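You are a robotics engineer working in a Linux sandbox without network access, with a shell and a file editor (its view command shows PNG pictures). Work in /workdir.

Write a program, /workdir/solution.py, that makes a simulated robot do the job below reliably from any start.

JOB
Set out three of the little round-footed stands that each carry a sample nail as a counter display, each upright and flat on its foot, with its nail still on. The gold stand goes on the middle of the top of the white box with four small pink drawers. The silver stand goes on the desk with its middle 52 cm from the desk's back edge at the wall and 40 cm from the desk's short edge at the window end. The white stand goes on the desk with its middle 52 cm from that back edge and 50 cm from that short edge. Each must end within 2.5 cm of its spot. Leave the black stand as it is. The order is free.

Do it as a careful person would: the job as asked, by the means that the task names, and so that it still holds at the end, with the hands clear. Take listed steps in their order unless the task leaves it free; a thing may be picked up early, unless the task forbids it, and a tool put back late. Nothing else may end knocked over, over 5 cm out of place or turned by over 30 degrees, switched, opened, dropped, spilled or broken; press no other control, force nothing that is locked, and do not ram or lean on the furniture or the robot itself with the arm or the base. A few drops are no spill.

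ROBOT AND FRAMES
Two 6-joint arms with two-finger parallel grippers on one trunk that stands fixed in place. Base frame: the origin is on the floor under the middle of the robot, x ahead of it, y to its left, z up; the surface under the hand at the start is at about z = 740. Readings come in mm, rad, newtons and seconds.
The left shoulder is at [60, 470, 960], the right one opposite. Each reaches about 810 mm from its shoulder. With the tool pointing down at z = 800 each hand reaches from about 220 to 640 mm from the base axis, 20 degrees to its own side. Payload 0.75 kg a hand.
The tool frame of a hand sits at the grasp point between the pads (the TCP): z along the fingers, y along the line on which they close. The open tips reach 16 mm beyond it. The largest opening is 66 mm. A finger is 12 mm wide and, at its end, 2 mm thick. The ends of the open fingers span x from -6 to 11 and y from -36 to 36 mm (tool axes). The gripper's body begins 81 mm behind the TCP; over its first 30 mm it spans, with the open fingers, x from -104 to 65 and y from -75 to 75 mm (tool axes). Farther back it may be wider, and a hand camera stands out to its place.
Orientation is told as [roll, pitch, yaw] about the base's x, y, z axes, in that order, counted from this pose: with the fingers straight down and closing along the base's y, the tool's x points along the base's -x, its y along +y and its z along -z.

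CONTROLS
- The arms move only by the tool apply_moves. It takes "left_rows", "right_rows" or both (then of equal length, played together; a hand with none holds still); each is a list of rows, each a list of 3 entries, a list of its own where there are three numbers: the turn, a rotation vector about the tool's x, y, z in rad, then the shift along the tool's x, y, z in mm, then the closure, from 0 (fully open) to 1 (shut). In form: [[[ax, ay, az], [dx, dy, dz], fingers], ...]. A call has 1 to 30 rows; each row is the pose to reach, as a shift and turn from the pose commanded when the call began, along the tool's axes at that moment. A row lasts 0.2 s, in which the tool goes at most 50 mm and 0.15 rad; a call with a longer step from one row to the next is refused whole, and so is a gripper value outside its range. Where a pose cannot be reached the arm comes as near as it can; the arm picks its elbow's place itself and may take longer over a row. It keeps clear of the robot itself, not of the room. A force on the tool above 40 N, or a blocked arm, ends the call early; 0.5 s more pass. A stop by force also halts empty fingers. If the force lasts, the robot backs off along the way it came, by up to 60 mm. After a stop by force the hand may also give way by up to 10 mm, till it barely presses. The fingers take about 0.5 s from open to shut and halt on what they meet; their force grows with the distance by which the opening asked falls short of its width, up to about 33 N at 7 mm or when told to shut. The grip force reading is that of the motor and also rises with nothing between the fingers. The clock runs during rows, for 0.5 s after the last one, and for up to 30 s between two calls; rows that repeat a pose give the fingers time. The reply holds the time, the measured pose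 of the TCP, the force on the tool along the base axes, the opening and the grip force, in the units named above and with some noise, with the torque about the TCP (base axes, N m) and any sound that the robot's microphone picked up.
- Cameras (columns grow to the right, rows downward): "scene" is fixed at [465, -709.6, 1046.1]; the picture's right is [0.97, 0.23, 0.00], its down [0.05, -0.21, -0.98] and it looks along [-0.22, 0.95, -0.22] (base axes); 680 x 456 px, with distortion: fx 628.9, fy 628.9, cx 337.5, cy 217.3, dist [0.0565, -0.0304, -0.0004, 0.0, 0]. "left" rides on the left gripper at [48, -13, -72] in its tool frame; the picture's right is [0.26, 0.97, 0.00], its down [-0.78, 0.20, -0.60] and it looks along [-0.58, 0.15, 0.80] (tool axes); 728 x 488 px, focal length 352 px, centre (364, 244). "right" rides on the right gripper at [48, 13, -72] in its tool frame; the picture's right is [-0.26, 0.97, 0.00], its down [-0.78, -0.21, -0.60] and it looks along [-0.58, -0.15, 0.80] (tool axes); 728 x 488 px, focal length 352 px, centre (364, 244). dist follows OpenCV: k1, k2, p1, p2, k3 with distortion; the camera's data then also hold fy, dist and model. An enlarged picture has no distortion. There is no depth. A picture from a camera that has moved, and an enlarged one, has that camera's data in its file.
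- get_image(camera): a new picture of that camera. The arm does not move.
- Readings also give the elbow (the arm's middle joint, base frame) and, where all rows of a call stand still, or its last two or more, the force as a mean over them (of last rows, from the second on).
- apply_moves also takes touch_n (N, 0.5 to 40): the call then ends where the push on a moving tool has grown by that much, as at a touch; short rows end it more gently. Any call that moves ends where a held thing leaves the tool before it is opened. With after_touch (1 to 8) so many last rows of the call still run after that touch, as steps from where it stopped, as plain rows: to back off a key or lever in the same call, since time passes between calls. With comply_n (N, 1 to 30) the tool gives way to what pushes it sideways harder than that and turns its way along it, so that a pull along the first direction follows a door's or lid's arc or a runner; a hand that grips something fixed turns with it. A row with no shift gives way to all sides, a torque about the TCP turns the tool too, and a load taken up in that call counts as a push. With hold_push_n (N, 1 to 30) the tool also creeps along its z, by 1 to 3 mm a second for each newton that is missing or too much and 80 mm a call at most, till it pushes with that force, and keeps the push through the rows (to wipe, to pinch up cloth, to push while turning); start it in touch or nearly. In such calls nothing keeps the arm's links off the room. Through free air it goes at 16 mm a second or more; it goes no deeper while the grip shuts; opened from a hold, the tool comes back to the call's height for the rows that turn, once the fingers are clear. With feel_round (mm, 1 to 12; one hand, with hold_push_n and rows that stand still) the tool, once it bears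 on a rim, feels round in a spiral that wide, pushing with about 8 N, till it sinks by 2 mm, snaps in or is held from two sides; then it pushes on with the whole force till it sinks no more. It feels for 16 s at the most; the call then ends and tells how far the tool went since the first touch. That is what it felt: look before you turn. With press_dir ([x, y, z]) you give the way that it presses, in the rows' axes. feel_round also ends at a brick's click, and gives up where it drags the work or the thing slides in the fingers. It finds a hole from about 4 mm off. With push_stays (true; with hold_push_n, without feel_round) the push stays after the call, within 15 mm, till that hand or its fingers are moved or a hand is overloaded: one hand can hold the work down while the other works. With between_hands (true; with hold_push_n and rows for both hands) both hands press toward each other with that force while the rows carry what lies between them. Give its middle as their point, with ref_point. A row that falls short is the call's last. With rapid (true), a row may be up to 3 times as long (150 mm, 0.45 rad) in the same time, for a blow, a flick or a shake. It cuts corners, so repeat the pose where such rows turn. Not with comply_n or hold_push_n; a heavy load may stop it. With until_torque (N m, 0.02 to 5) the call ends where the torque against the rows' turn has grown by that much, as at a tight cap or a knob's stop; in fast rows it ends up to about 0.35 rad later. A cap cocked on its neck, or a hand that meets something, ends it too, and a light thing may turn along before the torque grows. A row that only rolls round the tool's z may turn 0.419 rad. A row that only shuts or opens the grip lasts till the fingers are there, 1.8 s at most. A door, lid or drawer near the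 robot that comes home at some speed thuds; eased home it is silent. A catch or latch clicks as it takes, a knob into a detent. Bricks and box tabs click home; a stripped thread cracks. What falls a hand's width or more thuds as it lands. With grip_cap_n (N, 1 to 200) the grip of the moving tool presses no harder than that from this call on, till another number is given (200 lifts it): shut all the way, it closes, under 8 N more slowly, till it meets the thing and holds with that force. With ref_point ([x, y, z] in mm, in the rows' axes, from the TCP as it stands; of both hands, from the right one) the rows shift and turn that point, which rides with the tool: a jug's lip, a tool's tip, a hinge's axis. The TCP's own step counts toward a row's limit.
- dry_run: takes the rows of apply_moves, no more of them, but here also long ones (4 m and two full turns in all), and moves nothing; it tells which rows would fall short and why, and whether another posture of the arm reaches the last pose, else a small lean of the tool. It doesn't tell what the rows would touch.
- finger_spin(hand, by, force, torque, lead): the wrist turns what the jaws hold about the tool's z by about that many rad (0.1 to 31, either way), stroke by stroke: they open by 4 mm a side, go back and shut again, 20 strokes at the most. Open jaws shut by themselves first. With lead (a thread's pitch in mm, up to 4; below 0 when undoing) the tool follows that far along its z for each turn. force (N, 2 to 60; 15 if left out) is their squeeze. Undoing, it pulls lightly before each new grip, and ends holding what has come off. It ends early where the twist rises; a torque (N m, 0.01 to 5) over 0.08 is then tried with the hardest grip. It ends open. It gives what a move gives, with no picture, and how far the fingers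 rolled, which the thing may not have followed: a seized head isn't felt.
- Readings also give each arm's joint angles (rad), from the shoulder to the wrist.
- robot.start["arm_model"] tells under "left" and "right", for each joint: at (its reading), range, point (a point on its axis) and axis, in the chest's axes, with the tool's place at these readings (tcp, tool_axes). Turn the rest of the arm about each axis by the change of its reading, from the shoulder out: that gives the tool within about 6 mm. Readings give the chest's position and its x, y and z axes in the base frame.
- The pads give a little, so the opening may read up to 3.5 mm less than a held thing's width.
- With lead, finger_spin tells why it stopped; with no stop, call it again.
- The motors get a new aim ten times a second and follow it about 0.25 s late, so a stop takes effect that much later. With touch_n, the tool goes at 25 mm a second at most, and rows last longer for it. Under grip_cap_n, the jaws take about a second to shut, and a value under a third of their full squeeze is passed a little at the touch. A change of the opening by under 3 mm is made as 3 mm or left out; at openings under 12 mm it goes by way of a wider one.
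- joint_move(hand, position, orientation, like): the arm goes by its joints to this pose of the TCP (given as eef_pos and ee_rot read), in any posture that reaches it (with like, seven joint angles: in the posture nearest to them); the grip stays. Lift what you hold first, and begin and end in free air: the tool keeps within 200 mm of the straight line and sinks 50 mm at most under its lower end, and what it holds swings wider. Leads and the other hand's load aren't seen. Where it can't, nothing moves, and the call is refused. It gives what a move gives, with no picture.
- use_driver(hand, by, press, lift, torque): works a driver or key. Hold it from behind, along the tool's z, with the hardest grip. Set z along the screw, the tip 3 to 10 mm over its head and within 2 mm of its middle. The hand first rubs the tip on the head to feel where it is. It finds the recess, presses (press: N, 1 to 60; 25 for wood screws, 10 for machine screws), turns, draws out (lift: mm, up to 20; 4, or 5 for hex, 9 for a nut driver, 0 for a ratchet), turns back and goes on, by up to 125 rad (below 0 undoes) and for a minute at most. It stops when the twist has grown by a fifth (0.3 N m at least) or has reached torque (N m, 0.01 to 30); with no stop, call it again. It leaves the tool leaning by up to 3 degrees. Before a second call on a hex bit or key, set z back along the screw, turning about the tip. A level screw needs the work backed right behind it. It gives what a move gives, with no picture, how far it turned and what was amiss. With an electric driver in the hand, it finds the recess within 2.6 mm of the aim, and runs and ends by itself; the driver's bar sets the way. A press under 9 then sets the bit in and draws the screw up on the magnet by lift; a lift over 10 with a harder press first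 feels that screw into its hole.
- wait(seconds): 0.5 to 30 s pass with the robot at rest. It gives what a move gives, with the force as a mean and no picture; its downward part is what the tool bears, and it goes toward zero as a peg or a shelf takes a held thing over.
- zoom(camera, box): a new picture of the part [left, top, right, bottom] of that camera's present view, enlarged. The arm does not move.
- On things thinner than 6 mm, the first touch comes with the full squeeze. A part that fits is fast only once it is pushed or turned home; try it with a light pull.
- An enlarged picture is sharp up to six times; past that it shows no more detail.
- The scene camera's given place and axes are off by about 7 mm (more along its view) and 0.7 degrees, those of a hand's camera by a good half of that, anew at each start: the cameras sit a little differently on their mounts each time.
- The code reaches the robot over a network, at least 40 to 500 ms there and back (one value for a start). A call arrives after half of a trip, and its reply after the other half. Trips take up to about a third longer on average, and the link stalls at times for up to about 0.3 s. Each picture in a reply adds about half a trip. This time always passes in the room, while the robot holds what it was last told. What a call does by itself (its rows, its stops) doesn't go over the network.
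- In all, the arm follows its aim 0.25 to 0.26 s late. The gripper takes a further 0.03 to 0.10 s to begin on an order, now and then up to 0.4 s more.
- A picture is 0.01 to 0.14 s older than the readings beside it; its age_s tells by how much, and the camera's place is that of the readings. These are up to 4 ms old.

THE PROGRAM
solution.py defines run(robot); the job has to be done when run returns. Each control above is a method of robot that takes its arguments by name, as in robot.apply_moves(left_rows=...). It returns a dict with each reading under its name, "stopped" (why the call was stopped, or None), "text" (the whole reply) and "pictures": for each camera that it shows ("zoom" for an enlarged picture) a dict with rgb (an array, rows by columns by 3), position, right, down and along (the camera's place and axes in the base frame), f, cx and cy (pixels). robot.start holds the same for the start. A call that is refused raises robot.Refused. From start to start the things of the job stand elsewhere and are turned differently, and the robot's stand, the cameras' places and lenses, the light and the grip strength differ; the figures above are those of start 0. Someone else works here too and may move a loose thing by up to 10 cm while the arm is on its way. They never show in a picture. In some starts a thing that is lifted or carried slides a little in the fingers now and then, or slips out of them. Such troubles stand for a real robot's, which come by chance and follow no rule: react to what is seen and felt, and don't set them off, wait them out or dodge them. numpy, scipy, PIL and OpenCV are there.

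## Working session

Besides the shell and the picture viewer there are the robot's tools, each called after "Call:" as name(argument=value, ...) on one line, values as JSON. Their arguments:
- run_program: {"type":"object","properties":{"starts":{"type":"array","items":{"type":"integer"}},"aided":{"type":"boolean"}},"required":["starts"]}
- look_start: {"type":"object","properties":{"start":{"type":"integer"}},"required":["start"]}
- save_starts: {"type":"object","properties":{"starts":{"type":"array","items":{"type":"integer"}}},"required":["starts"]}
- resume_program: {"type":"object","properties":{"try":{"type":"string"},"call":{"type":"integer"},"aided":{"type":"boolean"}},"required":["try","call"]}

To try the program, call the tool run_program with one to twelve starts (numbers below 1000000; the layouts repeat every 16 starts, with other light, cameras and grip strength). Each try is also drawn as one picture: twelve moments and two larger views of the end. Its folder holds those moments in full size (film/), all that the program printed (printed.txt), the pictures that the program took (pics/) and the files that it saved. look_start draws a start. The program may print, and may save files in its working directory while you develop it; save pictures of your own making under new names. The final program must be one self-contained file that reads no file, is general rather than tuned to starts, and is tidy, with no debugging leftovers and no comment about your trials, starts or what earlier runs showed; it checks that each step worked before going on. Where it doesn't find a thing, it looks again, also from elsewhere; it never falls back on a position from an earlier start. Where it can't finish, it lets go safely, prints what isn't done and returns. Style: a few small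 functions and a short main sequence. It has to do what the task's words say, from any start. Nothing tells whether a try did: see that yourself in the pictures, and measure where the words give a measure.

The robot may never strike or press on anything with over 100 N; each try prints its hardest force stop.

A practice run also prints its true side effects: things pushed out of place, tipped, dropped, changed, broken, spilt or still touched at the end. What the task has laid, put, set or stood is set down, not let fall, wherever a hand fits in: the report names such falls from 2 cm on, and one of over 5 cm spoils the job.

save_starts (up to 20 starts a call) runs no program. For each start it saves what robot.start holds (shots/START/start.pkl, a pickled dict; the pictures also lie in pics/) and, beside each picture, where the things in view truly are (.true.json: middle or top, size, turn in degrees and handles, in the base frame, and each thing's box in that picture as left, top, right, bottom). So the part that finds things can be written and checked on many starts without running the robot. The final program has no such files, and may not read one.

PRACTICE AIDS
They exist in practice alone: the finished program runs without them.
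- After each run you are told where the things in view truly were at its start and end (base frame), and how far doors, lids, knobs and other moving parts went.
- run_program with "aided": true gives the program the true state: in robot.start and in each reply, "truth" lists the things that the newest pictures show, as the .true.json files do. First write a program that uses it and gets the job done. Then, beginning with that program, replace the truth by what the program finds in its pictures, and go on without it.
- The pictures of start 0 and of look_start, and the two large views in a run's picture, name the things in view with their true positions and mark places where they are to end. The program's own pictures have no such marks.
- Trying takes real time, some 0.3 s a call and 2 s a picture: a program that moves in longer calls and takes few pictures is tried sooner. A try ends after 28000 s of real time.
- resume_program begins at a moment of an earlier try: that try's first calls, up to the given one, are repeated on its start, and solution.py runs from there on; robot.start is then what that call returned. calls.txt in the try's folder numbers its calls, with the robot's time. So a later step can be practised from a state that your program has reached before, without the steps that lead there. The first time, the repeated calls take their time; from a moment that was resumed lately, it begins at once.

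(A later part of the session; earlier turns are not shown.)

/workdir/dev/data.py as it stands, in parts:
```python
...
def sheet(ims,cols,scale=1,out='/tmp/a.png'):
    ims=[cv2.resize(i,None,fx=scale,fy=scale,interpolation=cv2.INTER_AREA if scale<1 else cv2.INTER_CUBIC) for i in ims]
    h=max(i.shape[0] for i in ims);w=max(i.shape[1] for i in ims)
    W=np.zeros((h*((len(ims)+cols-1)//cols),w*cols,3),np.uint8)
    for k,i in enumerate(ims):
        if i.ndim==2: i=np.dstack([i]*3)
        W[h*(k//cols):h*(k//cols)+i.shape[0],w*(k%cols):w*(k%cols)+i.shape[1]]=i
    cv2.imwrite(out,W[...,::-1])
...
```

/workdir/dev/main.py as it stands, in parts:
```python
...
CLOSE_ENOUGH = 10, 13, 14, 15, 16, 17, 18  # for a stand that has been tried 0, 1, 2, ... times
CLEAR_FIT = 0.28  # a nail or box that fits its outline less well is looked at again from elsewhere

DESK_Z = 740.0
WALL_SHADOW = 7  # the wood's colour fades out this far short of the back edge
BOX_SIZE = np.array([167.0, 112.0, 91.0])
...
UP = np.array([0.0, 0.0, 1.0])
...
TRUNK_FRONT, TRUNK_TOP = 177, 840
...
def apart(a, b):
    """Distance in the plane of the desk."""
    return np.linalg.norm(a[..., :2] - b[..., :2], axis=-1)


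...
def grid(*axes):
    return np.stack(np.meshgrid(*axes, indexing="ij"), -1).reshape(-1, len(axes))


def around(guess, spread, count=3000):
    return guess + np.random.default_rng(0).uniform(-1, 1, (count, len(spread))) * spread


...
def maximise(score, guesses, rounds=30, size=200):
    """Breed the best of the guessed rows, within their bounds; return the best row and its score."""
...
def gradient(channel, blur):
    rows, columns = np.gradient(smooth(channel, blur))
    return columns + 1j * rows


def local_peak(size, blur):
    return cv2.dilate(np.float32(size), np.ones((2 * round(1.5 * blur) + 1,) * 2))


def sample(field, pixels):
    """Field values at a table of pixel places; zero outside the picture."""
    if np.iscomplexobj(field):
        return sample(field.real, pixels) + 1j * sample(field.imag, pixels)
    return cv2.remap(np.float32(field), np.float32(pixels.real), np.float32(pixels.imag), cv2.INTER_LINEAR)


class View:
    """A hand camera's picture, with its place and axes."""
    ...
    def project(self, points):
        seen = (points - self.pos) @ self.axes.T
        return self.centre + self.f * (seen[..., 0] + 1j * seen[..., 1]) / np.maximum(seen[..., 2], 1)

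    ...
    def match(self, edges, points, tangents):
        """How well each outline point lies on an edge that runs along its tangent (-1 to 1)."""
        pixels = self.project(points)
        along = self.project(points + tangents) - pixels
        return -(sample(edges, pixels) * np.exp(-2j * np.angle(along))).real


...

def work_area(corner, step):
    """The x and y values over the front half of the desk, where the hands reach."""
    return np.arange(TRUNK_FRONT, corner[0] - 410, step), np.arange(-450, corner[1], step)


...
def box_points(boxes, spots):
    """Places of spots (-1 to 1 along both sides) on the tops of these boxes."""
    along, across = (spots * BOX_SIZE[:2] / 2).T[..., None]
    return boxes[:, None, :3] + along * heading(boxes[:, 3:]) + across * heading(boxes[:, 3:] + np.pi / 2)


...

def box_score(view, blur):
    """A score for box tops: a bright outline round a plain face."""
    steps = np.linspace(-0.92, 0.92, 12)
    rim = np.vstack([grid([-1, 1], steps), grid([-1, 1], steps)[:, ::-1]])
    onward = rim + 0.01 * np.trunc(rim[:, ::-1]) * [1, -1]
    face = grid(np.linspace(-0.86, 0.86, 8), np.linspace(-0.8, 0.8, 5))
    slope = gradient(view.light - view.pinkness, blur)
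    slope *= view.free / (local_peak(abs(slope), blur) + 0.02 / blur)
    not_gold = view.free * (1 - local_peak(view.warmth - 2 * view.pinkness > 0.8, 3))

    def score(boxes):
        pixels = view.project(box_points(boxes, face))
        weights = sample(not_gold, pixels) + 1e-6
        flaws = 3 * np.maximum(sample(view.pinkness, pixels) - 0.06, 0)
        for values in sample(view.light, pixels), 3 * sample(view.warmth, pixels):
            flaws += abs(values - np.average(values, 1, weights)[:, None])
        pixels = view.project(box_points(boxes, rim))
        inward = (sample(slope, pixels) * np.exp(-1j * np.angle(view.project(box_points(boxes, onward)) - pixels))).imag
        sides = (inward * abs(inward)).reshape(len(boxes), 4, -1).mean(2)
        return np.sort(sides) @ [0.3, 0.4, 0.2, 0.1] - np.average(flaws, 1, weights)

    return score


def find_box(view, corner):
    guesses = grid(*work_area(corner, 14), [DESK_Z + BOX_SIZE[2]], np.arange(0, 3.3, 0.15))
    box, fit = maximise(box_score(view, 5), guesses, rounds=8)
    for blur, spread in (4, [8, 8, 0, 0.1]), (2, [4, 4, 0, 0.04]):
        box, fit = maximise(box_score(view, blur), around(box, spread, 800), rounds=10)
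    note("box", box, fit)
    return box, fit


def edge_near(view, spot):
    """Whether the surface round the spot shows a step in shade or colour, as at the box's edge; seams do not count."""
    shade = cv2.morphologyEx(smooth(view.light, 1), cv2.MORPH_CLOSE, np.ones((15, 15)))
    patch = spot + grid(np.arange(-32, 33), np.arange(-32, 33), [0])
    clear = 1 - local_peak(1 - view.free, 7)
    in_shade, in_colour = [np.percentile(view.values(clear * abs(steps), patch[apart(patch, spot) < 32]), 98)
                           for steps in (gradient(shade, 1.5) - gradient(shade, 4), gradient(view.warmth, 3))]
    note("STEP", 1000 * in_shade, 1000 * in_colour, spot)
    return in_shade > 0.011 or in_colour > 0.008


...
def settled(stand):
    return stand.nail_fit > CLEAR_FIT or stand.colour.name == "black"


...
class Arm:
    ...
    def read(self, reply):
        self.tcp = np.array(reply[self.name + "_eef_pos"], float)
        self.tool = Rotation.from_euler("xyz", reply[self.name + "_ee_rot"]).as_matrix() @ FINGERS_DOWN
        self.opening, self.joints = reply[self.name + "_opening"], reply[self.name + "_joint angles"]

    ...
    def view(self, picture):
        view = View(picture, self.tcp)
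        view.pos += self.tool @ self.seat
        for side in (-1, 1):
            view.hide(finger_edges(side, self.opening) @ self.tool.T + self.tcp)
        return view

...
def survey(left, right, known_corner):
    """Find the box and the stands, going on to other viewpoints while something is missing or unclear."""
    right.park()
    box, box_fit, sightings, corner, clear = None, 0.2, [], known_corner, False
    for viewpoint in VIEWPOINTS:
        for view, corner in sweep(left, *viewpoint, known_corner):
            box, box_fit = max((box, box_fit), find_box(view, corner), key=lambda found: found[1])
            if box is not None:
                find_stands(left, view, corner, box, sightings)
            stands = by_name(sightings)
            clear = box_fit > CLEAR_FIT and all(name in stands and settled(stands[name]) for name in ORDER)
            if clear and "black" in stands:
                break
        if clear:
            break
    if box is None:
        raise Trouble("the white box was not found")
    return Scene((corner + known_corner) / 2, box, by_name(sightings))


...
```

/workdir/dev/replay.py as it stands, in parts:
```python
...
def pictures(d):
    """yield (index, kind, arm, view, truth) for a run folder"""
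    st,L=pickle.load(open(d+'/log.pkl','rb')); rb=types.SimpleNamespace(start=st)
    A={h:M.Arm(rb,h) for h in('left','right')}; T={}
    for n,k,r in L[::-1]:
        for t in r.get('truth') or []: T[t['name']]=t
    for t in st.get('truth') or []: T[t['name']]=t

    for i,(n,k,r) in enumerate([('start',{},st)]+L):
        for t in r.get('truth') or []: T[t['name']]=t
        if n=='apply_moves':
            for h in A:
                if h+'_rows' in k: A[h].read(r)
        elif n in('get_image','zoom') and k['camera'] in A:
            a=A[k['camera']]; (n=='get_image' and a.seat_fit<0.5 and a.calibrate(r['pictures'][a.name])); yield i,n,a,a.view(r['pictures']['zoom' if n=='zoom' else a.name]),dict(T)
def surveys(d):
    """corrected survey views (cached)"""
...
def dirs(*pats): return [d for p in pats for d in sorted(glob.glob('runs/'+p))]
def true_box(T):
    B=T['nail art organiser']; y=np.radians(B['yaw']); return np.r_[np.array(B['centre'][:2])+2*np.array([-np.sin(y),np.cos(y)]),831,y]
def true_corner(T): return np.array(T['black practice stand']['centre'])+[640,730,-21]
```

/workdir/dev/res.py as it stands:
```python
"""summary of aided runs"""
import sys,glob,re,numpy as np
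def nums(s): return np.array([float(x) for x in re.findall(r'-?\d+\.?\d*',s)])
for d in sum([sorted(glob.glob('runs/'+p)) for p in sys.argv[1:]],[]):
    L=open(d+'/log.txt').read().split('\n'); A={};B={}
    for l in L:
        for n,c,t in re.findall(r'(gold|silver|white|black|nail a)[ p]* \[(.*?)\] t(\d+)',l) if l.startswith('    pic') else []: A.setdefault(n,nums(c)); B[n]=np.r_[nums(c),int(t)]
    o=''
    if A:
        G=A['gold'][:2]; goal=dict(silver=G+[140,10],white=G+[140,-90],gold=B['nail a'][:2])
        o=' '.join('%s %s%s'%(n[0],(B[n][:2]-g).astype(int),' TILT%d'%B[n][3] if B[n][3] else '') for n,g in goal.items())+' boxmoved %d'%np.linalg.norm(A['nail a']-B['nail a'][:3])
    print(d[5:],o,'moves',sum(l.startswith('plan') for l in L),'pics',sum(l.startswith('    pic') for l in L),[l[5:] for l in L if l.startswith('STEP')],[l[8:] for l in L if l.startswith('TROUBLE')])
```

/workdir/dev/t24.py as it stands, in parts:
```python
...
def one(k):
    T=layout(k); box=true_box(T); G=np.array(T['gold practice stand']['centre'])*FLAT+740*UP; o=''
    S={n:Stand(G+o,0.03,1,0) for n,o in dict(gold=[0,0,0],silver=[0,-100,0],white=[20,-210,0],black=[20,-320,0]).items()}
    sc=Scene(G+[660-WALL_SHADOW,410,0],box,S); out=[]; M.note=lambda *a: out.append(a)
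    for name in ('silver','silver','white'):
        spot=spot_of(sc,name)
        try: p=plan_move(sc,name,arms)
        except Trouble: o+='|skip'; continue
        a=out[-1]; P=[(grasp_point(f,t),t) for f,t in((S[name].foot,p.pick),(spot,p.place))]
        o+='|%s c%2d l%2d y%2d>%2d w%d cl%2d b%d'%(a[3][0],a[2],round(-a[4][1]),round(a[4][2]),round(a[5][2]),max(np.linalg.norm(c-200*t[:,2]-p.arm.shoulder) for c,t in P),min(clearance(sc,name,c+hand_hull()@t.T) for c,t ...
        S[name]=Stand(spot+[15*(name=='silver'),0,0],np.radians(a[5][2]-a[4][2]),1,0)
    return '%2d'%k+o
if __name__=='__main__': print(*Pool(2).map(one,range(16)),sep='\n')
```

View /tmp/a.png

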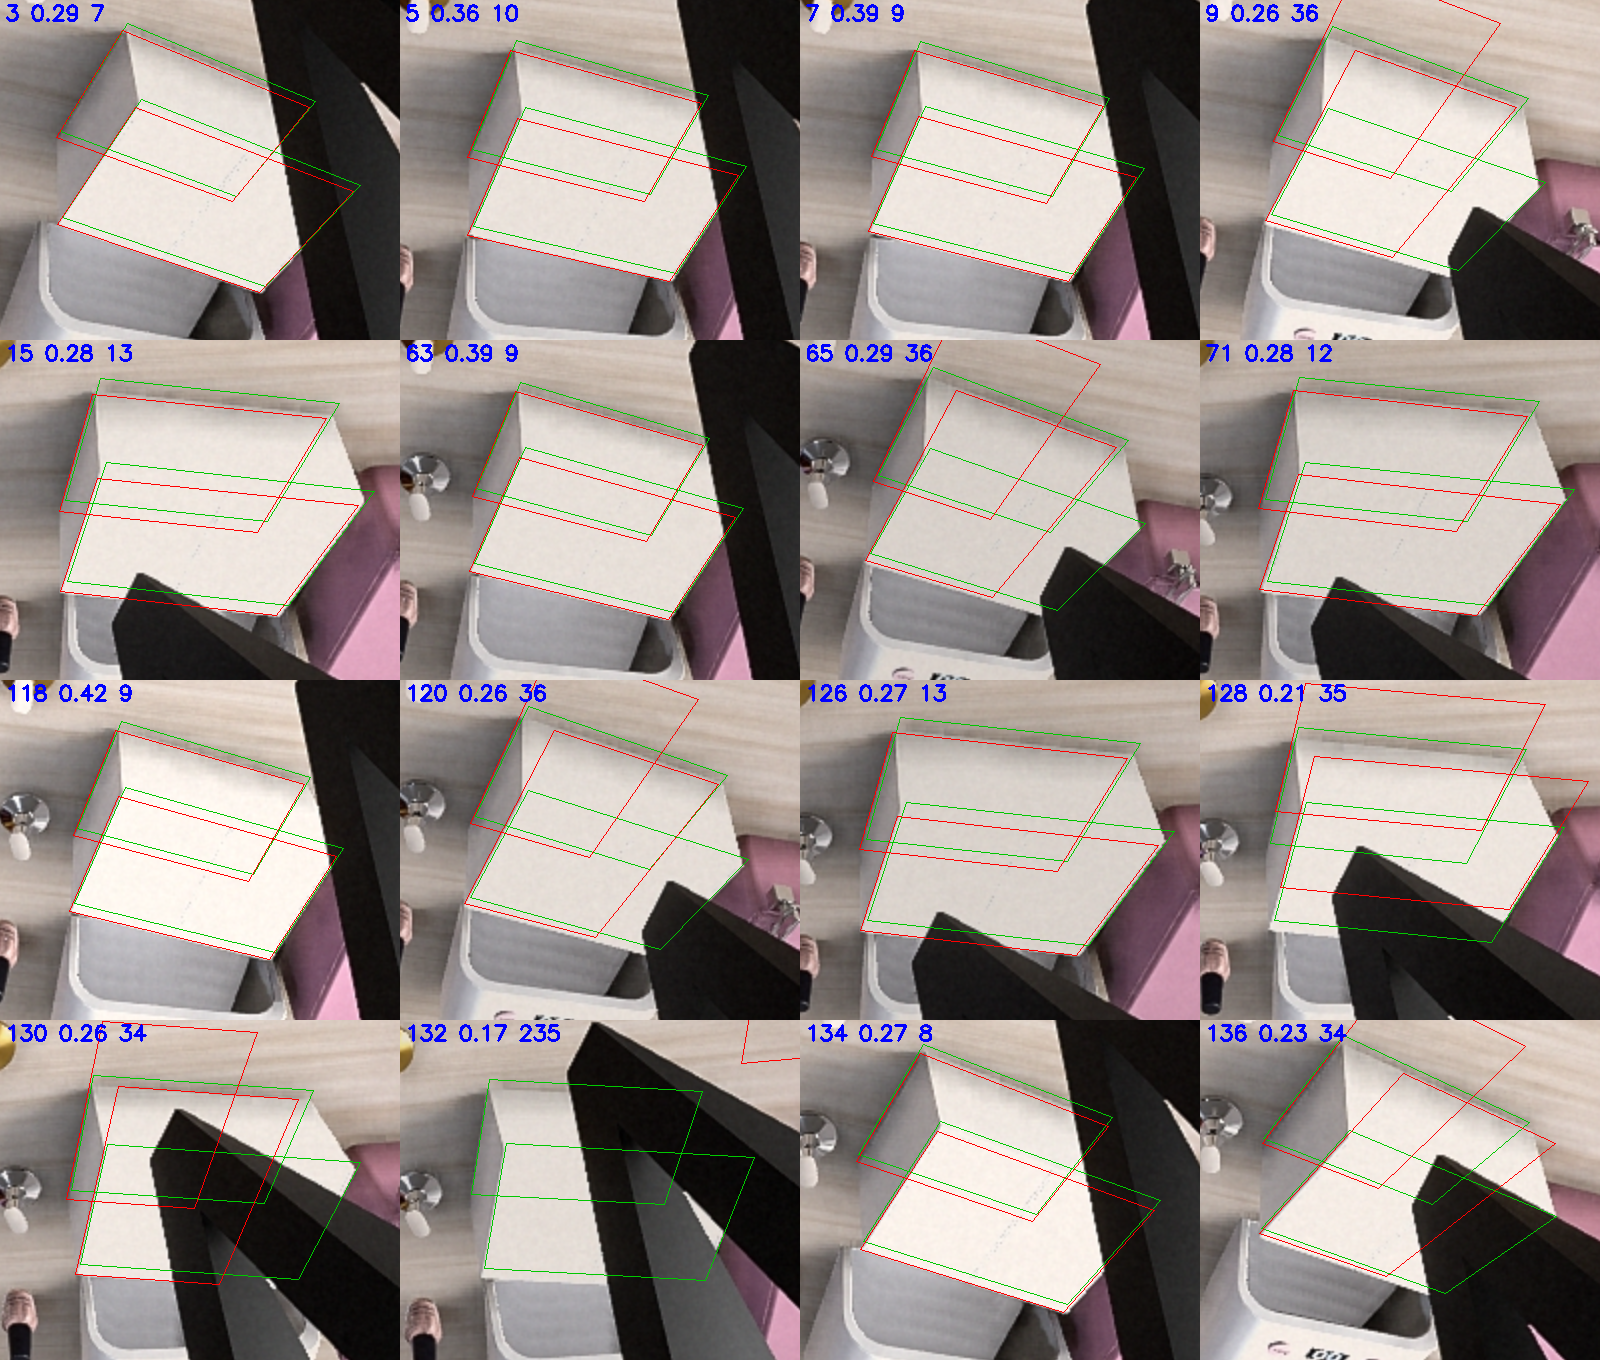

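```bash
cd /workdir && ls runs | sed 's/_start.*//' | uniq -c | tr '\n' ' '; ls /tmp/runs_*surv.pkl | wc -l; df -h /tmp | tail -1; free -g | head -2
cat > dev/mkbox.py <<'E'
"""dataset of corrected survey views with the true box"""
import sys; sys.path.insert(0,'dev')
from replay import *
from multiprocessing import Pool
def one(d):
    out=[]
    try:
        if not os.path.exists(d+'/log.pkl'): return out
        for i,v,T in surveys(d):
            if 'nail art organiser' not in T or 'black practice stand' not in T: return []
            out.append(dict(d=d,i=i,rgb=np.uint8(v.rgb),free=np.packbits(v.free>0.5),pos=v.pos,axes=v.axes,tcp=v.tcp,f=v.f,centre=v.centre,box=true_box(T),corner=true_corner(T),gold=T.get('gold practice stand',{}).get('centre')))
    except Exception as e: print(d,repr(e))
    return out
if __name__=='__main__':
    ds=dirs(*sys.argv[2:])
    with Pool(2) as p: R=p.map(one,ds,1)
    R=sum(R,[]); print(len(R),len({r['d'] for r in R})); pickle.dump(R,open(sys.argv[1],'wb'))
E
time OMP_NUM_THREADS=1 python3 dev/mkbox.py /tmp/box.pkl '01*' '02*'
```

```text
      1 002       4 003       1 004      10 005       3 006      12 007      12 008       4 009       4 010       2 011      12 012       6 013       1 015       3 016       3 017       6 018       5 019       1 020       1 021      12 022       2 023 12
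/dev/vda        252G   15G   67G  18% /
               total        used        free      shared  buff/cache   available
Mem:               3           0           3           0           0           3
runs/020_start218 KeyError('left')
978 33
real	1m51.988s
user	3m24.360s
sys	0m6.066s
```

```bash
cd /workdir && cp dev/main.py dev/main_022.py && cat > dev/t32.py <<'E'
"""box finder on the dataset; argv: module, stride, gain"""
import sys,importlib,time; sys.path.insert(0,'dev')
import pickle,numpy as np,cv2
from multiprocessing import Pool
np.set_printoptions(suppress=True,linewidth=200,precision=2)
def mk(M,r,gain=1):
    rgb=r['rgb']
    if gain!=1:
        top=np.percentile(rgb.reshape(-1,3),99.3,axis=0); rng=np.random.default_rng(0)
        sm=cv2.GaussianBlur(np.float32(rgb),(0,0),0.8)
        rgb=np.clip(np.minimum(sm*gain,top)+(rgb-sm)*np.where(sm*gain>top,0,1)+np.where(sm*gain>top,rng.normal(0,1.5,rgb.shape),0),0,255)
    v=M.View(dict(rgb=rgb,f=r['f'],cx=r['centre'].real+.5,cy=r['centre'].imag+.5,position=r['pos'],right=r['axes'][0],down=r['axes'][1],along=r['axes'][2]),r['tcp'])
    v.free=np.float32(np.unpackbits(r['free'])[:488*728].reshape(488,728)); return v
def one(k):
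    r=R[k]; t=time.process_time(); b,f=M.find_box(mk(M,r,gain),r['corner']); tb=r['box']
    return k,f,M.apart(b,tb),abs((np.degrees(b[3]-tb[3])+90)%180-90),time.process_time()-t,*b
if __name__=='__main__':
    M=importlib.import_module(sys.argv[1]); M.note=lambda *a:None; stride=int(sys.argv[2]); gain=float(sys.argv[3])
    R=pickle.load(open('/tmp/box.pkl','rb'))
    with Pool(2) as p: A=np.array(p.map(one,[k for k in range(len(R)) if k%stride==0 or '404' in R[k]['d']],4))
    np.save('/tmp/box_%s_%s.npy'%(sys.argv[1],sys.argv[3]),A)
    bad=(A[:,2]>22)|(A[:,3]>8)
    print('n',len(A),'bad',bad.sum(),'time',A[:,4].mean().round(2),'good fit pct',np.percentile(A[~bad,1],[1,5,25,50,95]),'err',np.percentile(A[~bad,2],[50,90,99]),'bad fits',np.sort(A[bad,1])[::-1][:12])
    for k,f,e,y,*_ in A[bad][np.argsort(-A[bad,1])][:12]: print(int(k),R[int(k)]['d'],R[int(k)]['i'],round(f,2),round(e),round(y))
E
time OMP_NUM_THREADS=1 python3 dev/t32.py main_022 2 1;  OMP_NUM_THREADS=1 python3 dev/t32.py main_022 4 1.2
```

```text
n 507 bad 107 time 0.52 good fit pct [0.14 0.16 0.25 0.4  0.59] err [ 5.1   9.87 14.99] bad fits [0.33 0.32 0.29 0.27 0.26 0.26 0.26 0.26 0.26 0.23 0.23 0.23]
963 runs/023_start404 148 0.33 34 89
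977 runs/023_start404 221 0.32 34 90
948 runs/023_start404 65 0.29 36 89
965 runs/023_start404 192 0.27 36 89
951 runs/023_start404 120 0.26 36 89
968 runs/023_start404 203 0.26 34 89
954 runs/023_start404 130 0.26 34 90
346 runs/015_start234 316 0.26 222 90
945 runs/023_start404 9 0.26 36 90
326 runs/015_start234 207 0.23 234 86
362 runs/015_start234 414 0.23 222 90
688 runs/018_start234 622 0.23 235 86
n 272 bad 101 time 0.49 good fit pct [0.09 0.11 0.24 0.34 0.49] err [ 6.6  13.54 18.67] bad fits [0.29 0.29 0.25 0.24 0.23 0.23 0.23 0.22 0.22 0.22 0.22 0.21]
963 runs/023_start404 148 0.29 39 89
977 runs/023_start404 221 0.29 40 89
948 runs/023_start404 65 0.25 36 89
348 runs/015_start234 371 0.24 37 0
951 runs/023_start404 120 0.23 36 90
945 runs/023_start404 9 0.23 35 89
965 runs/023_start404 192 0.23 36 90
688 runs/018_start234 622 0.22 235 86
976 runs/023_start404 219 0.22 36 0
616 runs/018_start234 347 0.22 234 86
864 runs/019_start234 401 0.22 235 86
220 runs/013_start234 164 0.21 234 86
real	2m13.819s
user	3m52.495s
sys	0m30.658s
```

```bash
cd /workdir && python3 - <<'E'
s=open('dev/main.py').read()
a=s.index('def box_score'); b=s.index('def edge_near')
new='''def box_score(view, blur):
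    """A score for boxes: a bright outline round a plain top, and edges round the walls that face the camera."""
    steps = np.linspace(-0.92, 0.92, 12)
    rim = np.vstack([grid([-1, 1], steps), grid([-1, 1], steps)[:, ::-1]])
    onward = rim + 0.01 * np.trunc(rim[:, ::-1]) * [1, -1]
    face = grid(np.linspace(-0.86, 0.86, 8), np.linspace(-0.8, 0.8, 5))
    edges, slope = view.edges(blur), gradient(view.light - view.pinkness, blur)
    slope *= view.free / (local_peak(abs(slope), blur) + 0.02 / blur)
    not_gold = view.free * (1 - local_peak(view.warmth - 2 * view.pinkness > 0.8, 3))

    def flaws(boxes):
        pixels = view.project(box_points(boxes, face))
        weights = sample(not_gold, pixels) + 1e-6
        total = 3 * np.maximum(sample(view.pinkness, pixels) - 0.06, 0)
        for values in sample(view.light, pixels), 3 * sample(view.warmth, pixels):
            total += abs(values - np.average(values, 1, weights)[:, None])
        return np.average(total, 1, weights)

    def score(boxes):
        points = box_points(boxes, rim)
        pixels, tangents = view.project(points), box_points(boxes, onward) - points
        inward = (sample(slope, pixels) * np.exp(-1j * np.angle(view.project(points + tangents) - pixels))).imag
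        top = np.sort((inward * abs(inward)).reshape(len(boxes), 4, -1).mean(2)) @ [0.3, 0.4, 0.2, 0.1]
        uprights = box_points(boxes, np.sign(rim)) - abs(rim).min(1)[:, None] * BOX_SIZE * UP
        walls = WU * view.match(edges, uprights, UP) + WF * view.match(edges, points - BOX_SIZE * UP, tangents)
        facing = np.cross(tangents, view.pos - points)[..., 2] < 0
        return top + np.average(walls, 1, facing + 1e-6) - flaws(boxes)

    return score


'''+s[s.index('def find_box'):b]
s=s[:a]+new+s[b:]
open('dev/m1.py','w').write(s+"\nimport os\nWU,WF=eval(os.environ.get('W','0.3,0.15'))\n")
E
cat > /tmp/q.py <<'E'
import sys; sys.path.insert(0,'dev')
import m1 as M, numpy as np
steps = np.linspace(-0.92, 0.92, 12)
rim = np.vstack([M.grid([-1, 1], steps), M.grid([-1, 1], steps)[:, ::-1]])
onward = rim + 0.01 * np.trunc(rim[:, ::-1]) * [1, -1]
b=np.array([[0,0,0,0.]]); p=M.box_points(b,rim); t=M.box_points(b,onward)-p
print(rim[::12], np.cross(t,np.array([-500,0,300])-p)[0,::12,2])
E
python3 /tmp/q.py
```

```text
[[-1.   -0.92]
 [ 1.   -0.92]
 [-0.92 -1.  ]
 [-0.92  1.  ]] [ 233.24 -326.76  -46.76  -46.76]
```

```bash
cd /workdir && sed -i 's/view.pos - points)\[..., 2\] < 0/view.pos - points)[..., 2] > 0/' dev/m1.py && export OMP_NUM_THREADS=1 && W=0.3,0.15 python3 dev/t32.py m1 2 1;  W=0.3,0.15 python3 dev/t32.py m1 4 1.2
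```

```text
n 507 bad 88 time 1.1 good fit pct [0.28 0.32 0.42 0.55 0.78] err [ 4.69  9.23 14.23] bad fits [0.38 0.38 0.38 0.37 0.36 0.35 0.35 0.34 0.34 0.34 0.34 0.34]
122 runs/011_start136 5 0.38 190 1
76 runs/010_start136 37 0.38 193 1
70 runs/010_start136 5 0.38 190 1
138 runs/011_start136 198 0.37 192 1
86 runs/010_start136 172 0.36 194 1
96 runs/010_start136 289 0.35 193 1
346 runs/015_start234 316 0.35 222 89
148 runs/011_start136 302 0.34 193 1
834 runs/019_start234 273 0.34 249 85
658 runs/018_start234 513 0.34 249 85
214 runs/013_start234 148 0.34 249 86
200 runs/013_start234 21 0.34 250 85
n 272 bad 65 time 1.07 good fit pct [0.24 0.26 0.34 0.49 0.68] err [ 5.15  9.43 14.49] bad fits [0.48 0.36 0.34 0.33 0.33 0.32 0.32 0.3  0.3  0.3  0.3  0.3 ]
748 runs/018_start305 111 0.48 203 87
76 runs/010_start136 37 0.36 193 1
344 runs/015_start234 311 0.34 322 86
360 runs/015_start234 409 0.33 354 86
96 runs/010_start136 289 0.33 193 1
148 runs/011_start136 302 0.32 193 1
200 runs/013_start234 21 0.32 250 85
548 runs/018_start234 42 0.3 248 85
128 runs/011_start136 66 0.3 191 1
332 runs/015_start234 271 0.3 246 84
348 runs/015_start234 371 0.3 245 85
296 runs/015_start234 72 0.3 248 85
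```

```bash
cd /workdir && cat > dev/t33.py <<'E'
import sys,importlib; sys.path.insert(0,'dev')
from t32 import *
from data import sheet
M=importlib.import_module(sys.argv[1]); M.note=lambda *a:None
R=pickle.load(open('/tmp/box.pkl','rb'))
def draw(im,v,b,col):
    top=M.box_points(b[None],np.array([[-1,-1],[1,-1],[1,1],[-1,1.]]))[0]; bot=top-[0,0,91]
    for P in top,bot:
        p=v.project(P); cv2.polylines(im,[np.int32(np.c_[p.real,p.imag])],True,col,1)
ims=[]
for a in sys.argv[2:]:
    k,g=(a+':1').split(':')[:2]; r=R[int(k)]; v=mk(M,r,float(g)); b,f=M.find_box(v,r['corner']); tb=r['box']
    tb2,tf=M.maximise(M.box_score(v,2),M.around(tb,[12,12,0,.05],1500),rounds=10)
    im=np.uint8(v.rgb).copy(); draw(im,v,tb2,(0,200,0)); draw(im,v,b,(255,0,0)); cv2.putText(im,'%s %.2f true %.2f'%(a,f,tf),(5,470),0,.8,(255,255,0),2); ims.append(im)
sheet(ims,2)
E
python3 dev/t33.py m1 748:1.2 748 122 346 834 344:1.2
```

```text
(no output)
```

View /tmp/a.png

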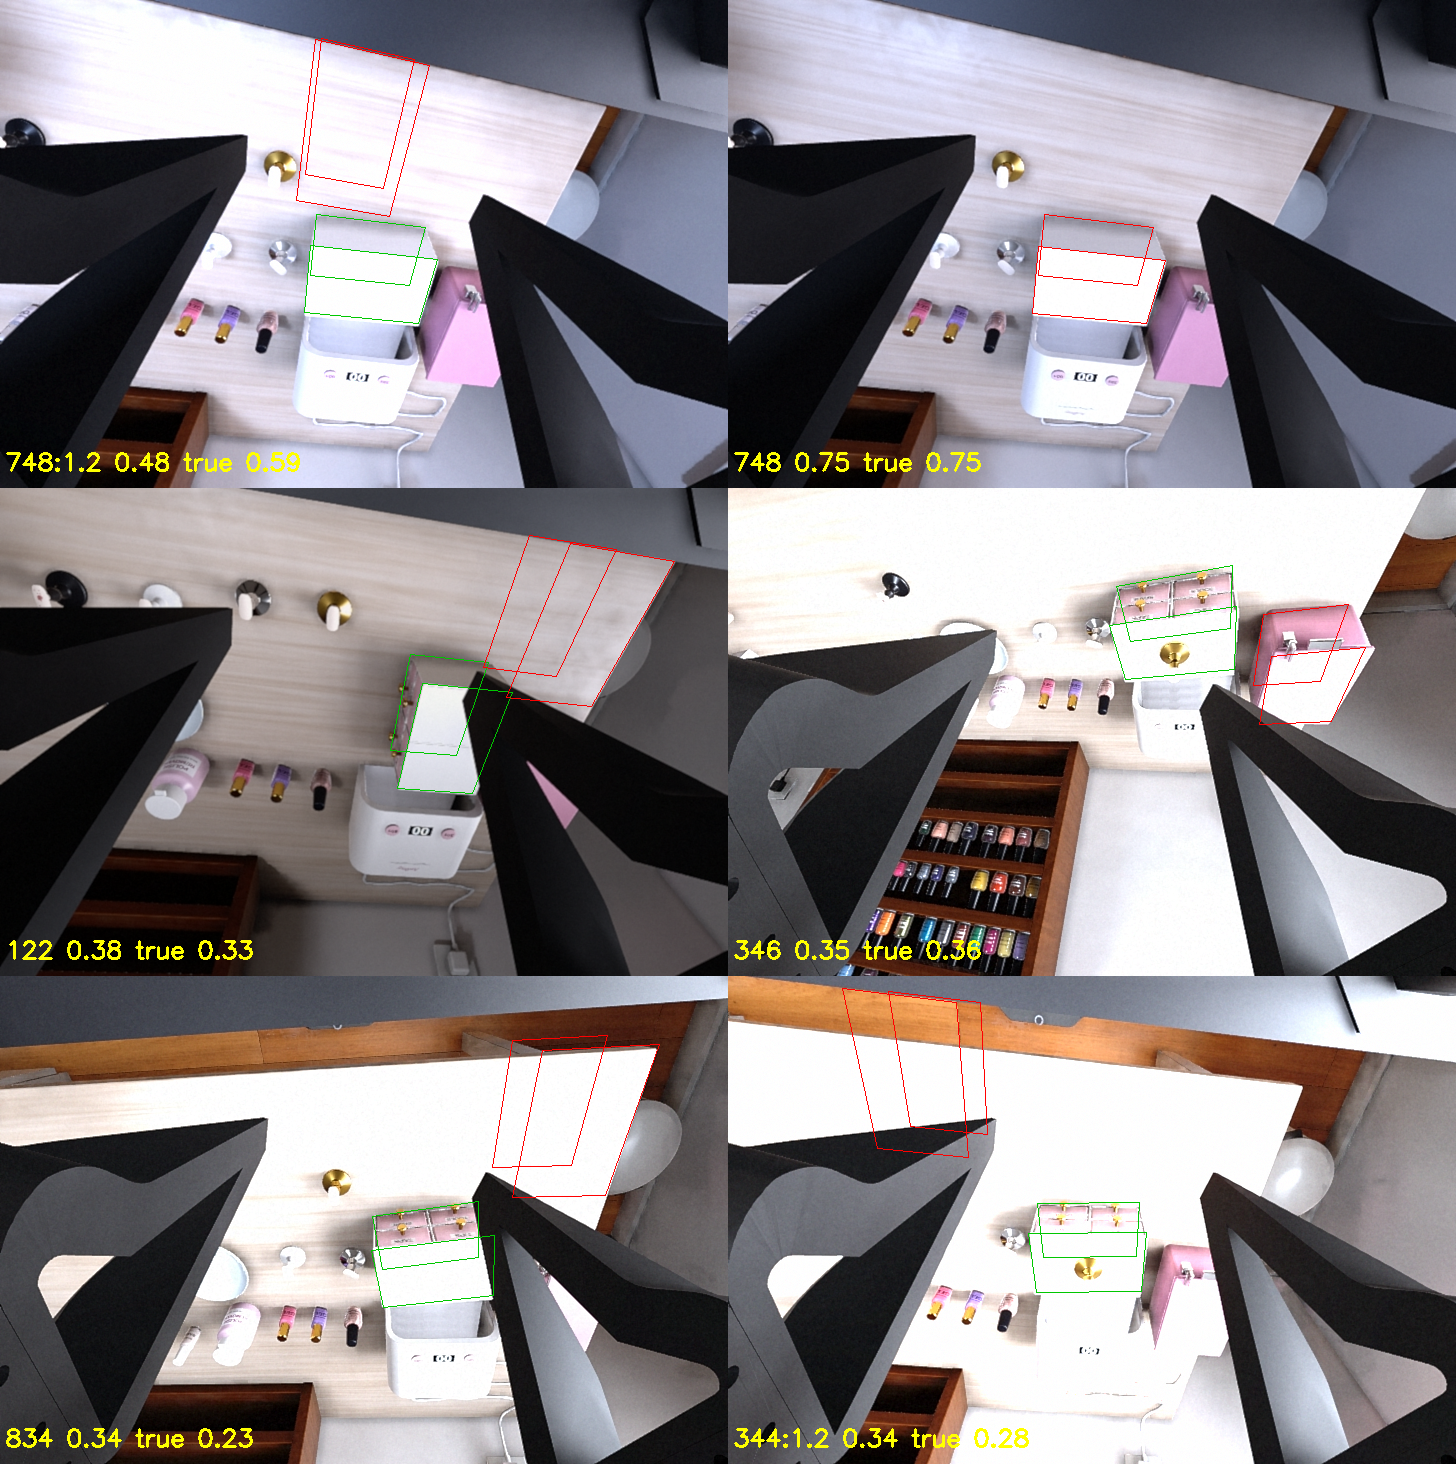

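```bash
cd /workdir && python3 - <<'E'
s=open('dev/m1.py').read()
s=s.replace("DESK_Z = 740.0\n","DESK_Z, DESK_DEPTH = 740.0, 790\n")
s=s.replace('''def work_area(corner, step):
    """The x and y values over the front half of the desk, where the hands reach."""
    return np.arange(TRUNK_FRONT, corner[0] - 410, step), np.arange(-450, corner[1], step)
''','''def work_area(corner, step, margin=0):
    """The x and y values over the front half of the desk, where the hands reach, this far inside its edges."""
    front = max(corner[0] - DESK_DEPTH + margin, TRUNK_FRONT)
    return np.arange(front, corner[0] - 410, step), np.arange(-450, corner[1] - margin, step)
''')
s=s.replace("work_area(corner, 14)","work_area(corner, 14, margin=110)")
open('dev/m1.py','w').write(s)
E
cat > dev/t34.py <<'E'
"""true score against best false score for a few weightings"""
import sys; sys.path.insert(0,'dev')
from t32 import *
import m1 as M
M.note=lambda *a:None
WS=[(0,0),(0.3,0),(0.3,0.15),(0.5,0.15),(0.3,0.3)]
def one(a):
    k,g=a; r=R[k]; v=mk(M,r,g); tb=r['box']; out=[]
    s4,s2=M.box_score(v,4),M.box_score(v,2)
    G=M.grid(np.arange(-70,71,10)+tb[0],np.arange(-70,71,10)+tb[1],[831],tb[3]+np.arange(-.6,2.5,.15))
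    far=lambda b:(M.apart(b,t2)>16)|(abs((np.degrees(b[:,3]-tb[3])+90)%180-90)>20)
    for M.WU,M.WF in WS:
        t2,tf=M.maximise(s2,M.around(tb,[13,13,0,.05],800),rounds=6)
        b,f=M.maximise(lambda b:np.where(far(b),s4(b),-1),G,rounds=6)
        b,f=M.maximise(lambda b:np.where(far(b),s2(b),-1),M.around(b,[4,4,0,.04],300),rounds=5)
        out+=[tf,f]
    return [k,g]+out
if __name__=='__main__':
    R=pickle.load(open('/tmp/box.pkl','rb'))
    print('box - corner',np.array([r['box'][:2]-r['corner'][:2] for r in R]).min(0),np.array([r['box'][:2]-r['corner'][:2] for r in R]).max(0))
    J=[(k,1) for k in range(len(R)) if k%5==0 or '404' in R[k]['d']]+[(k,1.25) for k in range(len(R)) if k%7==3]
    with Pool(2) as p: A=np.array(p.map(one,J,4))
    np.save('/tmp/t34.npy',A)
    for j,w in enumerate(WS):
        t,f=A[:,2+2*j],A[:,3+2*j]; m=np.median(t)
        print(w,'true',np.percentile(t,[1,10,50])/m,'false',np.percentile(f,[50,90,99,100])/m,'wrong',(f>t).sum(),'margin',np.percentile(t-f,[1,5,25,50])/m,'worst wrong',np.sort(f[f>t])[::-1][:4]/m,'m',m.round(2))
E
time OMP_NUM_THREADS=1 python3 dev/t34.py
```

```text
box - corner [-569.45 -284.99] [-521.79 -237.  ]
(0, 0) true [0.16 0.36 1.  ] false [0.36 0.73 0.99 1.24] wrong 70 margin [-0.39 -0.21  0.17  0.51] worst wrong [1.08 0.99 0.98 0.97] m 0.27
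(0.3, 0) true [0.3  0.53 1.  ] false [0.35 0.57 0.7  0.8 ] wrong 8 margin [-0.03  0.07  0.25  0.57] worst wrong [0.44 0.4  0.4  0.35] m 0.4
(0.3, 0.15) true [0.34 0.55 1.  ] false [0.4  0.63 0.76 0.84] wrong 15 margin [-0.05  0.03  0.25  0.52] worst wrong [0.68 0.66 0.55 0.51] m 0.46
(0.5, 0.15) true [0.41 0.63 1.  ] false [0.45 0.66 0.8  0.82] wrong 13 margin [-0.05  0.04  0.27  0.54] worst wrong [0.79 0.64 0.59 0.54] m 0.54
(0.3, 0.3) true [0.43 0.58 1.  ] false [0.47 0.69 0.85 0.96] wrong 19 margin [-0.1  -0.01  0.23  0.5 ] worst wrong [0.74 0.73 0.71 0.71] m 0.51
real	2m59.373s
user	5m23.680s
sys	0m27.586s
```

```bash
cd /workdir && sed -i 's/^WS=.*/WS=[(0.2,0),(0.3,0),(0.45,0),(0.6,0)]/' dev/t34.py && sed -i 's/walls = WU \* view.match(edges, uprights, UP) + .*/walls = WU * view.match(edges, uprights, UP)/' dev/m1.py && export OMP_NUM_THREADS=1 && python3 dev/t34.py && W=0.4,0 python3 dev/t32.py m1 2 1;  W=0.4,0 python3 dev/t32.py m1 4 1.2
```

```text
box - corner [-569.45 -284.99] [-521.79 -237.  ]
(0.2, 0) true [0.26 0.49 1.  ] false [0.33 0.6  0.74 0.92] wrong 18 margin [-0.06  0.01  0.25  0.57] worst wrong [0.73 0.72 0.69 0.65] m 0.35
(0.3, 0) true [0.3  0.53 1.  ] false [0.35 0.57 0.7  0.8 ] wrong 8 margin [-0.03  0.07  0.25  0.57] worst wrong [0.44 0.4  0.4  0.35] m 0.4
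(0.45, 0) true [0.35 0.58 1.  ] false [0.39 0.59 0.74 0.79] wrong 8 margin [-0.07  0.05  0.28  0.57] worst wrong [0.76 0.53 0.49 0.49] m 0.48
(0.6, 0) true [0.4 0.6 1. ] false [0.43 0.64 0.8  0.86] wrong 9 margin [-0.08  0.05  0.27  0.56] worst wrong [0.82 0.61 0.57 0.53] m 0.54
n 507 bad 14 time 0.77 good fit pct [0.22 0.26 0.38 0.5  0.78] err [ 4.89  9.5  14.18] bad fits [0.25 0.24 0.24 0.22 0.2  0.18 0.18 0.17 0.17 0.16 0.15 0.13]
390 runs/016_start213 34 0.25 160 60
957 runs/023_start404 136 0.24 35 90
971 runs/023_start404 209 0.24 32 88
70 runs/010_start136 5 0.22 238 8
384 runs/016_start213 22 0.2 383 51
548 runs/018_start234 42 0.18 6 11
858 runs/019_start234 384 0.18 8 14
76 runs/010_start136 37 0.17 233 9
400 runs/016_start213 104 0.17 158 53
706 runs/018_start234 696 0.16 35 88
786 runs/019_start234 86 0.15 40 90
960 runs/023_start404 142 0.13 25 31
n 272 bad 44 time 0.87 good fit pct [0.15 0.16 0.33 0.45 0.68] err [ 5.61 14.93 18.68] bad fits [0.32 0.31 0.31 0.3  0.3  0.3  0.3  0.3  0.29 0.29 0.29 0.29]
784 runs/019_start234 80 0.32 6 9
236 runs/013_start234 254 0.31 5 9
212 runs/013_start234 142 0.31 6 9
604 runs/018_start234 296 0.3 14 12
580 runs/018_start234 175 0.3 14 12
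628 runs/018_start234 387 0.3 14 12
560 runs/018_start234 116 0.3 4 8
832 runs/019_start234 267 0.3 5 8
656 runs/018_start234 507 0.29 6 9
680 runs/018_start234 595 0.29 6 10
632 runs/018_start234 413 0.29 5 9
856 runs/019_start234 377 0.29 5 10
```

```bash
cd /workdir && python3 - <<'E'
s=open('dev/m1.py').read()
s=s[:s.index("\nimport os\nWU,WF")]
s=s.replace('''        walls = WU * view.match(edges, uprights, UP)
        facing = np.cross(tangents, view.pos - points)[..., 2] > 0
        return top + np.average(walls, 1, facing + 1e-6) - flaws(boxes)
''','''        facing = np.cross(tangents, view.pos - points)[..., 2] > 0
        return top + 0.4 * np.average(view.match(edges, uprights, UP), 1, facing + 1e-6) - flaws(boxes)
''')
s=s.replace('"""A score for boxes: a bright outline round a plain top, and edges round the walls that face the camera."""','"""A score for boxes: a bright outline round a plain top, and upright edges on the walls that face the camera."""')
s=s.replace("CLEAR_FIT = 0.28  # a nail or box that fits its outline less well is looked at again from elsewhere","CLEAR_NAIL, CLEAR_BOX = 0.28, 0.39  # what fits its outline less well is looked at again from elsewhere")
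s=s.replace("stand.nail_fit > CLEAR_FIT","stand.nail_fit > CLEAR_NAIL").replace("box_fit > CLEAR_FIT","box_fit > CLEAR_BOX").replace("= None, 0.2, [], known_corner","= None, 0.26, [], known_corner")
open('dev/main.py','w').write(s)
E
grep -n CLEAR_ dev/main.py; export OMP_NUM_THREADS=1; python3 dev/t32.py main 1 1; python3 - <<'E'
import pickle,numpy as np
R=pickle.load(open('/tmp/box.pkl','rb')); A=np.load('/tmp/box_main_1.npy')
D={}
for k,f,e,y,*_ in A:
    r=R[int(k)]
    if r['axes'][2,0]>0.75: D.setdefault(r['d'],[]).append((f,e))
for d,v in D.items():
    v=np.array(v); print(d[5:],len(v),np.percentile(v[:,0],[0,50,100]).round(2),'err',v[v[:,0]>.39,1].max(initial=0).round())
E
```

```text
19:CLEAR_NAIL, CLEAR_BOX = 0.28, 0.39  # what fits its outline less well is looked at again from elsewhere
479:    return stand.nail_fit > CLEAR_NAIL or stand.colour.name == "black"
645:            clear = box_fit > CLEAR_BOX and all(name in stands and settled(stands[name]) for name in ORDER)
n 978 bad 20 time 0.52 good fit pct [0.23 0.26 0.37 0.5  0.79] err [ 4.72  9.01 14.37] bad fits [0.25 0.24 0.24 0.23 0.22 0.2  0.19 0.19 0.19 0.18 0.18 0.18]
390 runs/016_start213 34 0.25 160 60
957 runs/023_start404 136 0.24 35 90
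971 runs/023_start404 209 0.24 32 88
585 runs/018_start234 235 0.23 5 8
70 runs/010_start136 5 0.22 238 8
384 runs/016_start213 22 0.2 383 51
69 runs/010_start136 3 0.19 179 4
399 runs/016_start213 102 0.19 373 51
847 runs/019_start234 307 0.19 10 11
548 runs/018_start234 42 0.18 6 11
121 runs/011_start136 3 0.18 179 5
858 runs/019_start234 384 0.18 8 14
010_start107 14 [0.51 0.57 0.6 ] err 11.0
010_start111 12 [0.53 0.61 0.68] err 16.0
010_start134 12 [0.65 0.74 0.8 ] err 6.0
010_start136 18 [0.46 0.49 0.54] err 4.0
011_start107 10 [0.52 0.56 0.59] err 11.0
011_start136 18 [0.42 0.49 0.53] err 4.0
013_start214 8 [0.67 0.76 0.81] err 5.0
013_start218 7 [0.62 0.7  0.75] err 6.0
013_start222 8 [0.71 0.75 0.8 ] err 7.0
013_start234 23 [0.32 0.42 0.57] err 7.0
013_start250 7 [0.71 0.75 0.77] err 5.0
013_start266 9 [0.64 0.75 0.8 ] err 5.0
015_start234 31 [0.3  0.43 0.63] err 9.0
016_start212 5 [0.5  0.61 0.7 ] err 8.0
016_start213 18 [0.45 0.52 0.61] err 10.0
016_start215 19 [0.44 0.56 0.65] err 5.0
017_start202 10 [0.52 0.59 0.62] err 5.0
017_start212 4 [0.51 0.6  0.62] err 9.0
017_start215 11 [0.56 0.62 0.64] err 5.0
018_start17 8 [0.72 0.76 0.8 ] err 7.0
018_start215 8 [0.51 0.61 0.63] err 5.0
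018_start231 5 [0.61 0.63 0.65] err 4.0
018_start234 70 [0.33 0.42 0.57] err 10.0
018_start247 8 [0.52 0.59 0.64] err 5.0
018_start305 8 [0.63 0.73 0.78] err 8.0
019_start12 11 [0.56 0.66 0.72] err 9.0
019_start218 2 [0.69 0.7  0.71] err 5.0
019_start234 36 [0.31 0.43 0.61] err 6.0
019_start263 6 [0.54 0.55 0.58] err 3.0
019_start313 8 [0.68 0.76 0.8 ] err 10.0
021_start218 6 [0.62 0.7  0.78] err 5.0
023_start400 18 [0.47 0.68 0.82] err 7.0
023_start404 14 [0.24 0.49 0.65] err 13.0
```

```bash
cd /workdir && python3 dev/res.py '023*'; grep -e SCENE -e TROUBLE -e '^plan' -e '^hold' -e '^touch' -e '^corner' runs/023_start400/log.txt | cut -c1-220; grep '^    pic' runs/023_start400/log.txt | grep -o 'silver \[[^]]*\]' | uniq
```

```text
023_start400 s [-9 -5] w [-3 -1] g [2 1] boxmoved 0 moves 3 pics 134 ['3.55 1.16 [448.7 148.7 829.4]'] []
023_start404 s [-5  1] w [-2  4] g [-29 -24] boxmoved 0 moves 3 pics 76 ['1.88 0.92 [477.8 209.3 831.6]'] []
corner [184.0 992.5 402.8] [0.37 0.35 0.30] [1.46 0.41 0.21]
corner [182.8 986.3 401.9] [0.41 0.36 0.30] [1.54 0.17 0.09]
corner [183.0 986.6 402.3] [0.40 0.35 0.30] [1.53 0.20 0.14]
SCENE [988.0 402.3 740.0] [442.3 148.9 831.0   2.1] black [ 363. -323.  740.] white [ 363. -214.  740.] gold [341.  -5. 740.] silver [ 343. -106.  740.] ['silver', 'white', 'gold']
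plan silver 12.4 right [  0.0 -24.0   6.3] [ -0.0 -24.0  60.0]
hold [-2.4 -6.6 -2.2] 762.0 [475.0   2.3 740.0]
touch [4.9 3.6 4.6]
corner [184.9 993.5 401.7] [0.37 0.35 0.30] [1.59 0.39 0.28]
corner [184.6 994.9 402.1] [0.38 0.35 0.29] [1.51 0.46 0.25]
SCENE [992.1 402.2 740.0] [444.2 146.6 831.0   2.1] black [ 364. -324.  740.] silver [473.   0. 740.] white [ 364. -215.  740.] gold [344.  -6. 740.] ['white', 'gold']
plan white 1.27 right [  0.0 -20.0   7.3] [ -0.0 -20.0  10.0]
hold [-3.8 -6.6  1.3] 762.0 [479.1 -97.8 740.0]
touch [ 3.74  2.40 -0.60]
corner [184.0 988.8 401.4] [0.42 0.35 0.30] [1.65 0.25 0.21]
corner [184.2 992.5 402.1] [0.38 0.35 0.29] [1.52 0.39 0.21]
SCENE [991.0 402.2 740.0] [443.3 148.0 831.0   2.1] black [ 364. -324.  740.] silver [474.   2. 740.] gold [342.  -6. 740.] white [479. -96. 740.] ['gold']
plan gold 11.9 left [  0.0 -20.0   1.9] [  0.0 -20.0   0.0]
hold [ 5.5  0.7 -1.6] 853.0 [443.3 148.0 831.0]
touch [ 1.61 -1.11 -0.40]
corner [184.0 990.7 402.8] [0.39 0.36 0.30] [1.48 0.34 0.23]
corner [184.3 993.4 402.4] [0.39 0.36 0.29] [1.51 0.41 0.20]
SCENE [991.4 402.4 740.0] [444.0 147.2 831.0   2.1] black [ 364. -322.  740.] silver [474.   0. 740.] white [480. -94. 740.] gold [446. 149. 831.] []
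silver [340.0, -110.0, 761.0]
silver [341.0, -111.0, 783.0]
silver [471.0, -5.0, 761.0]
```

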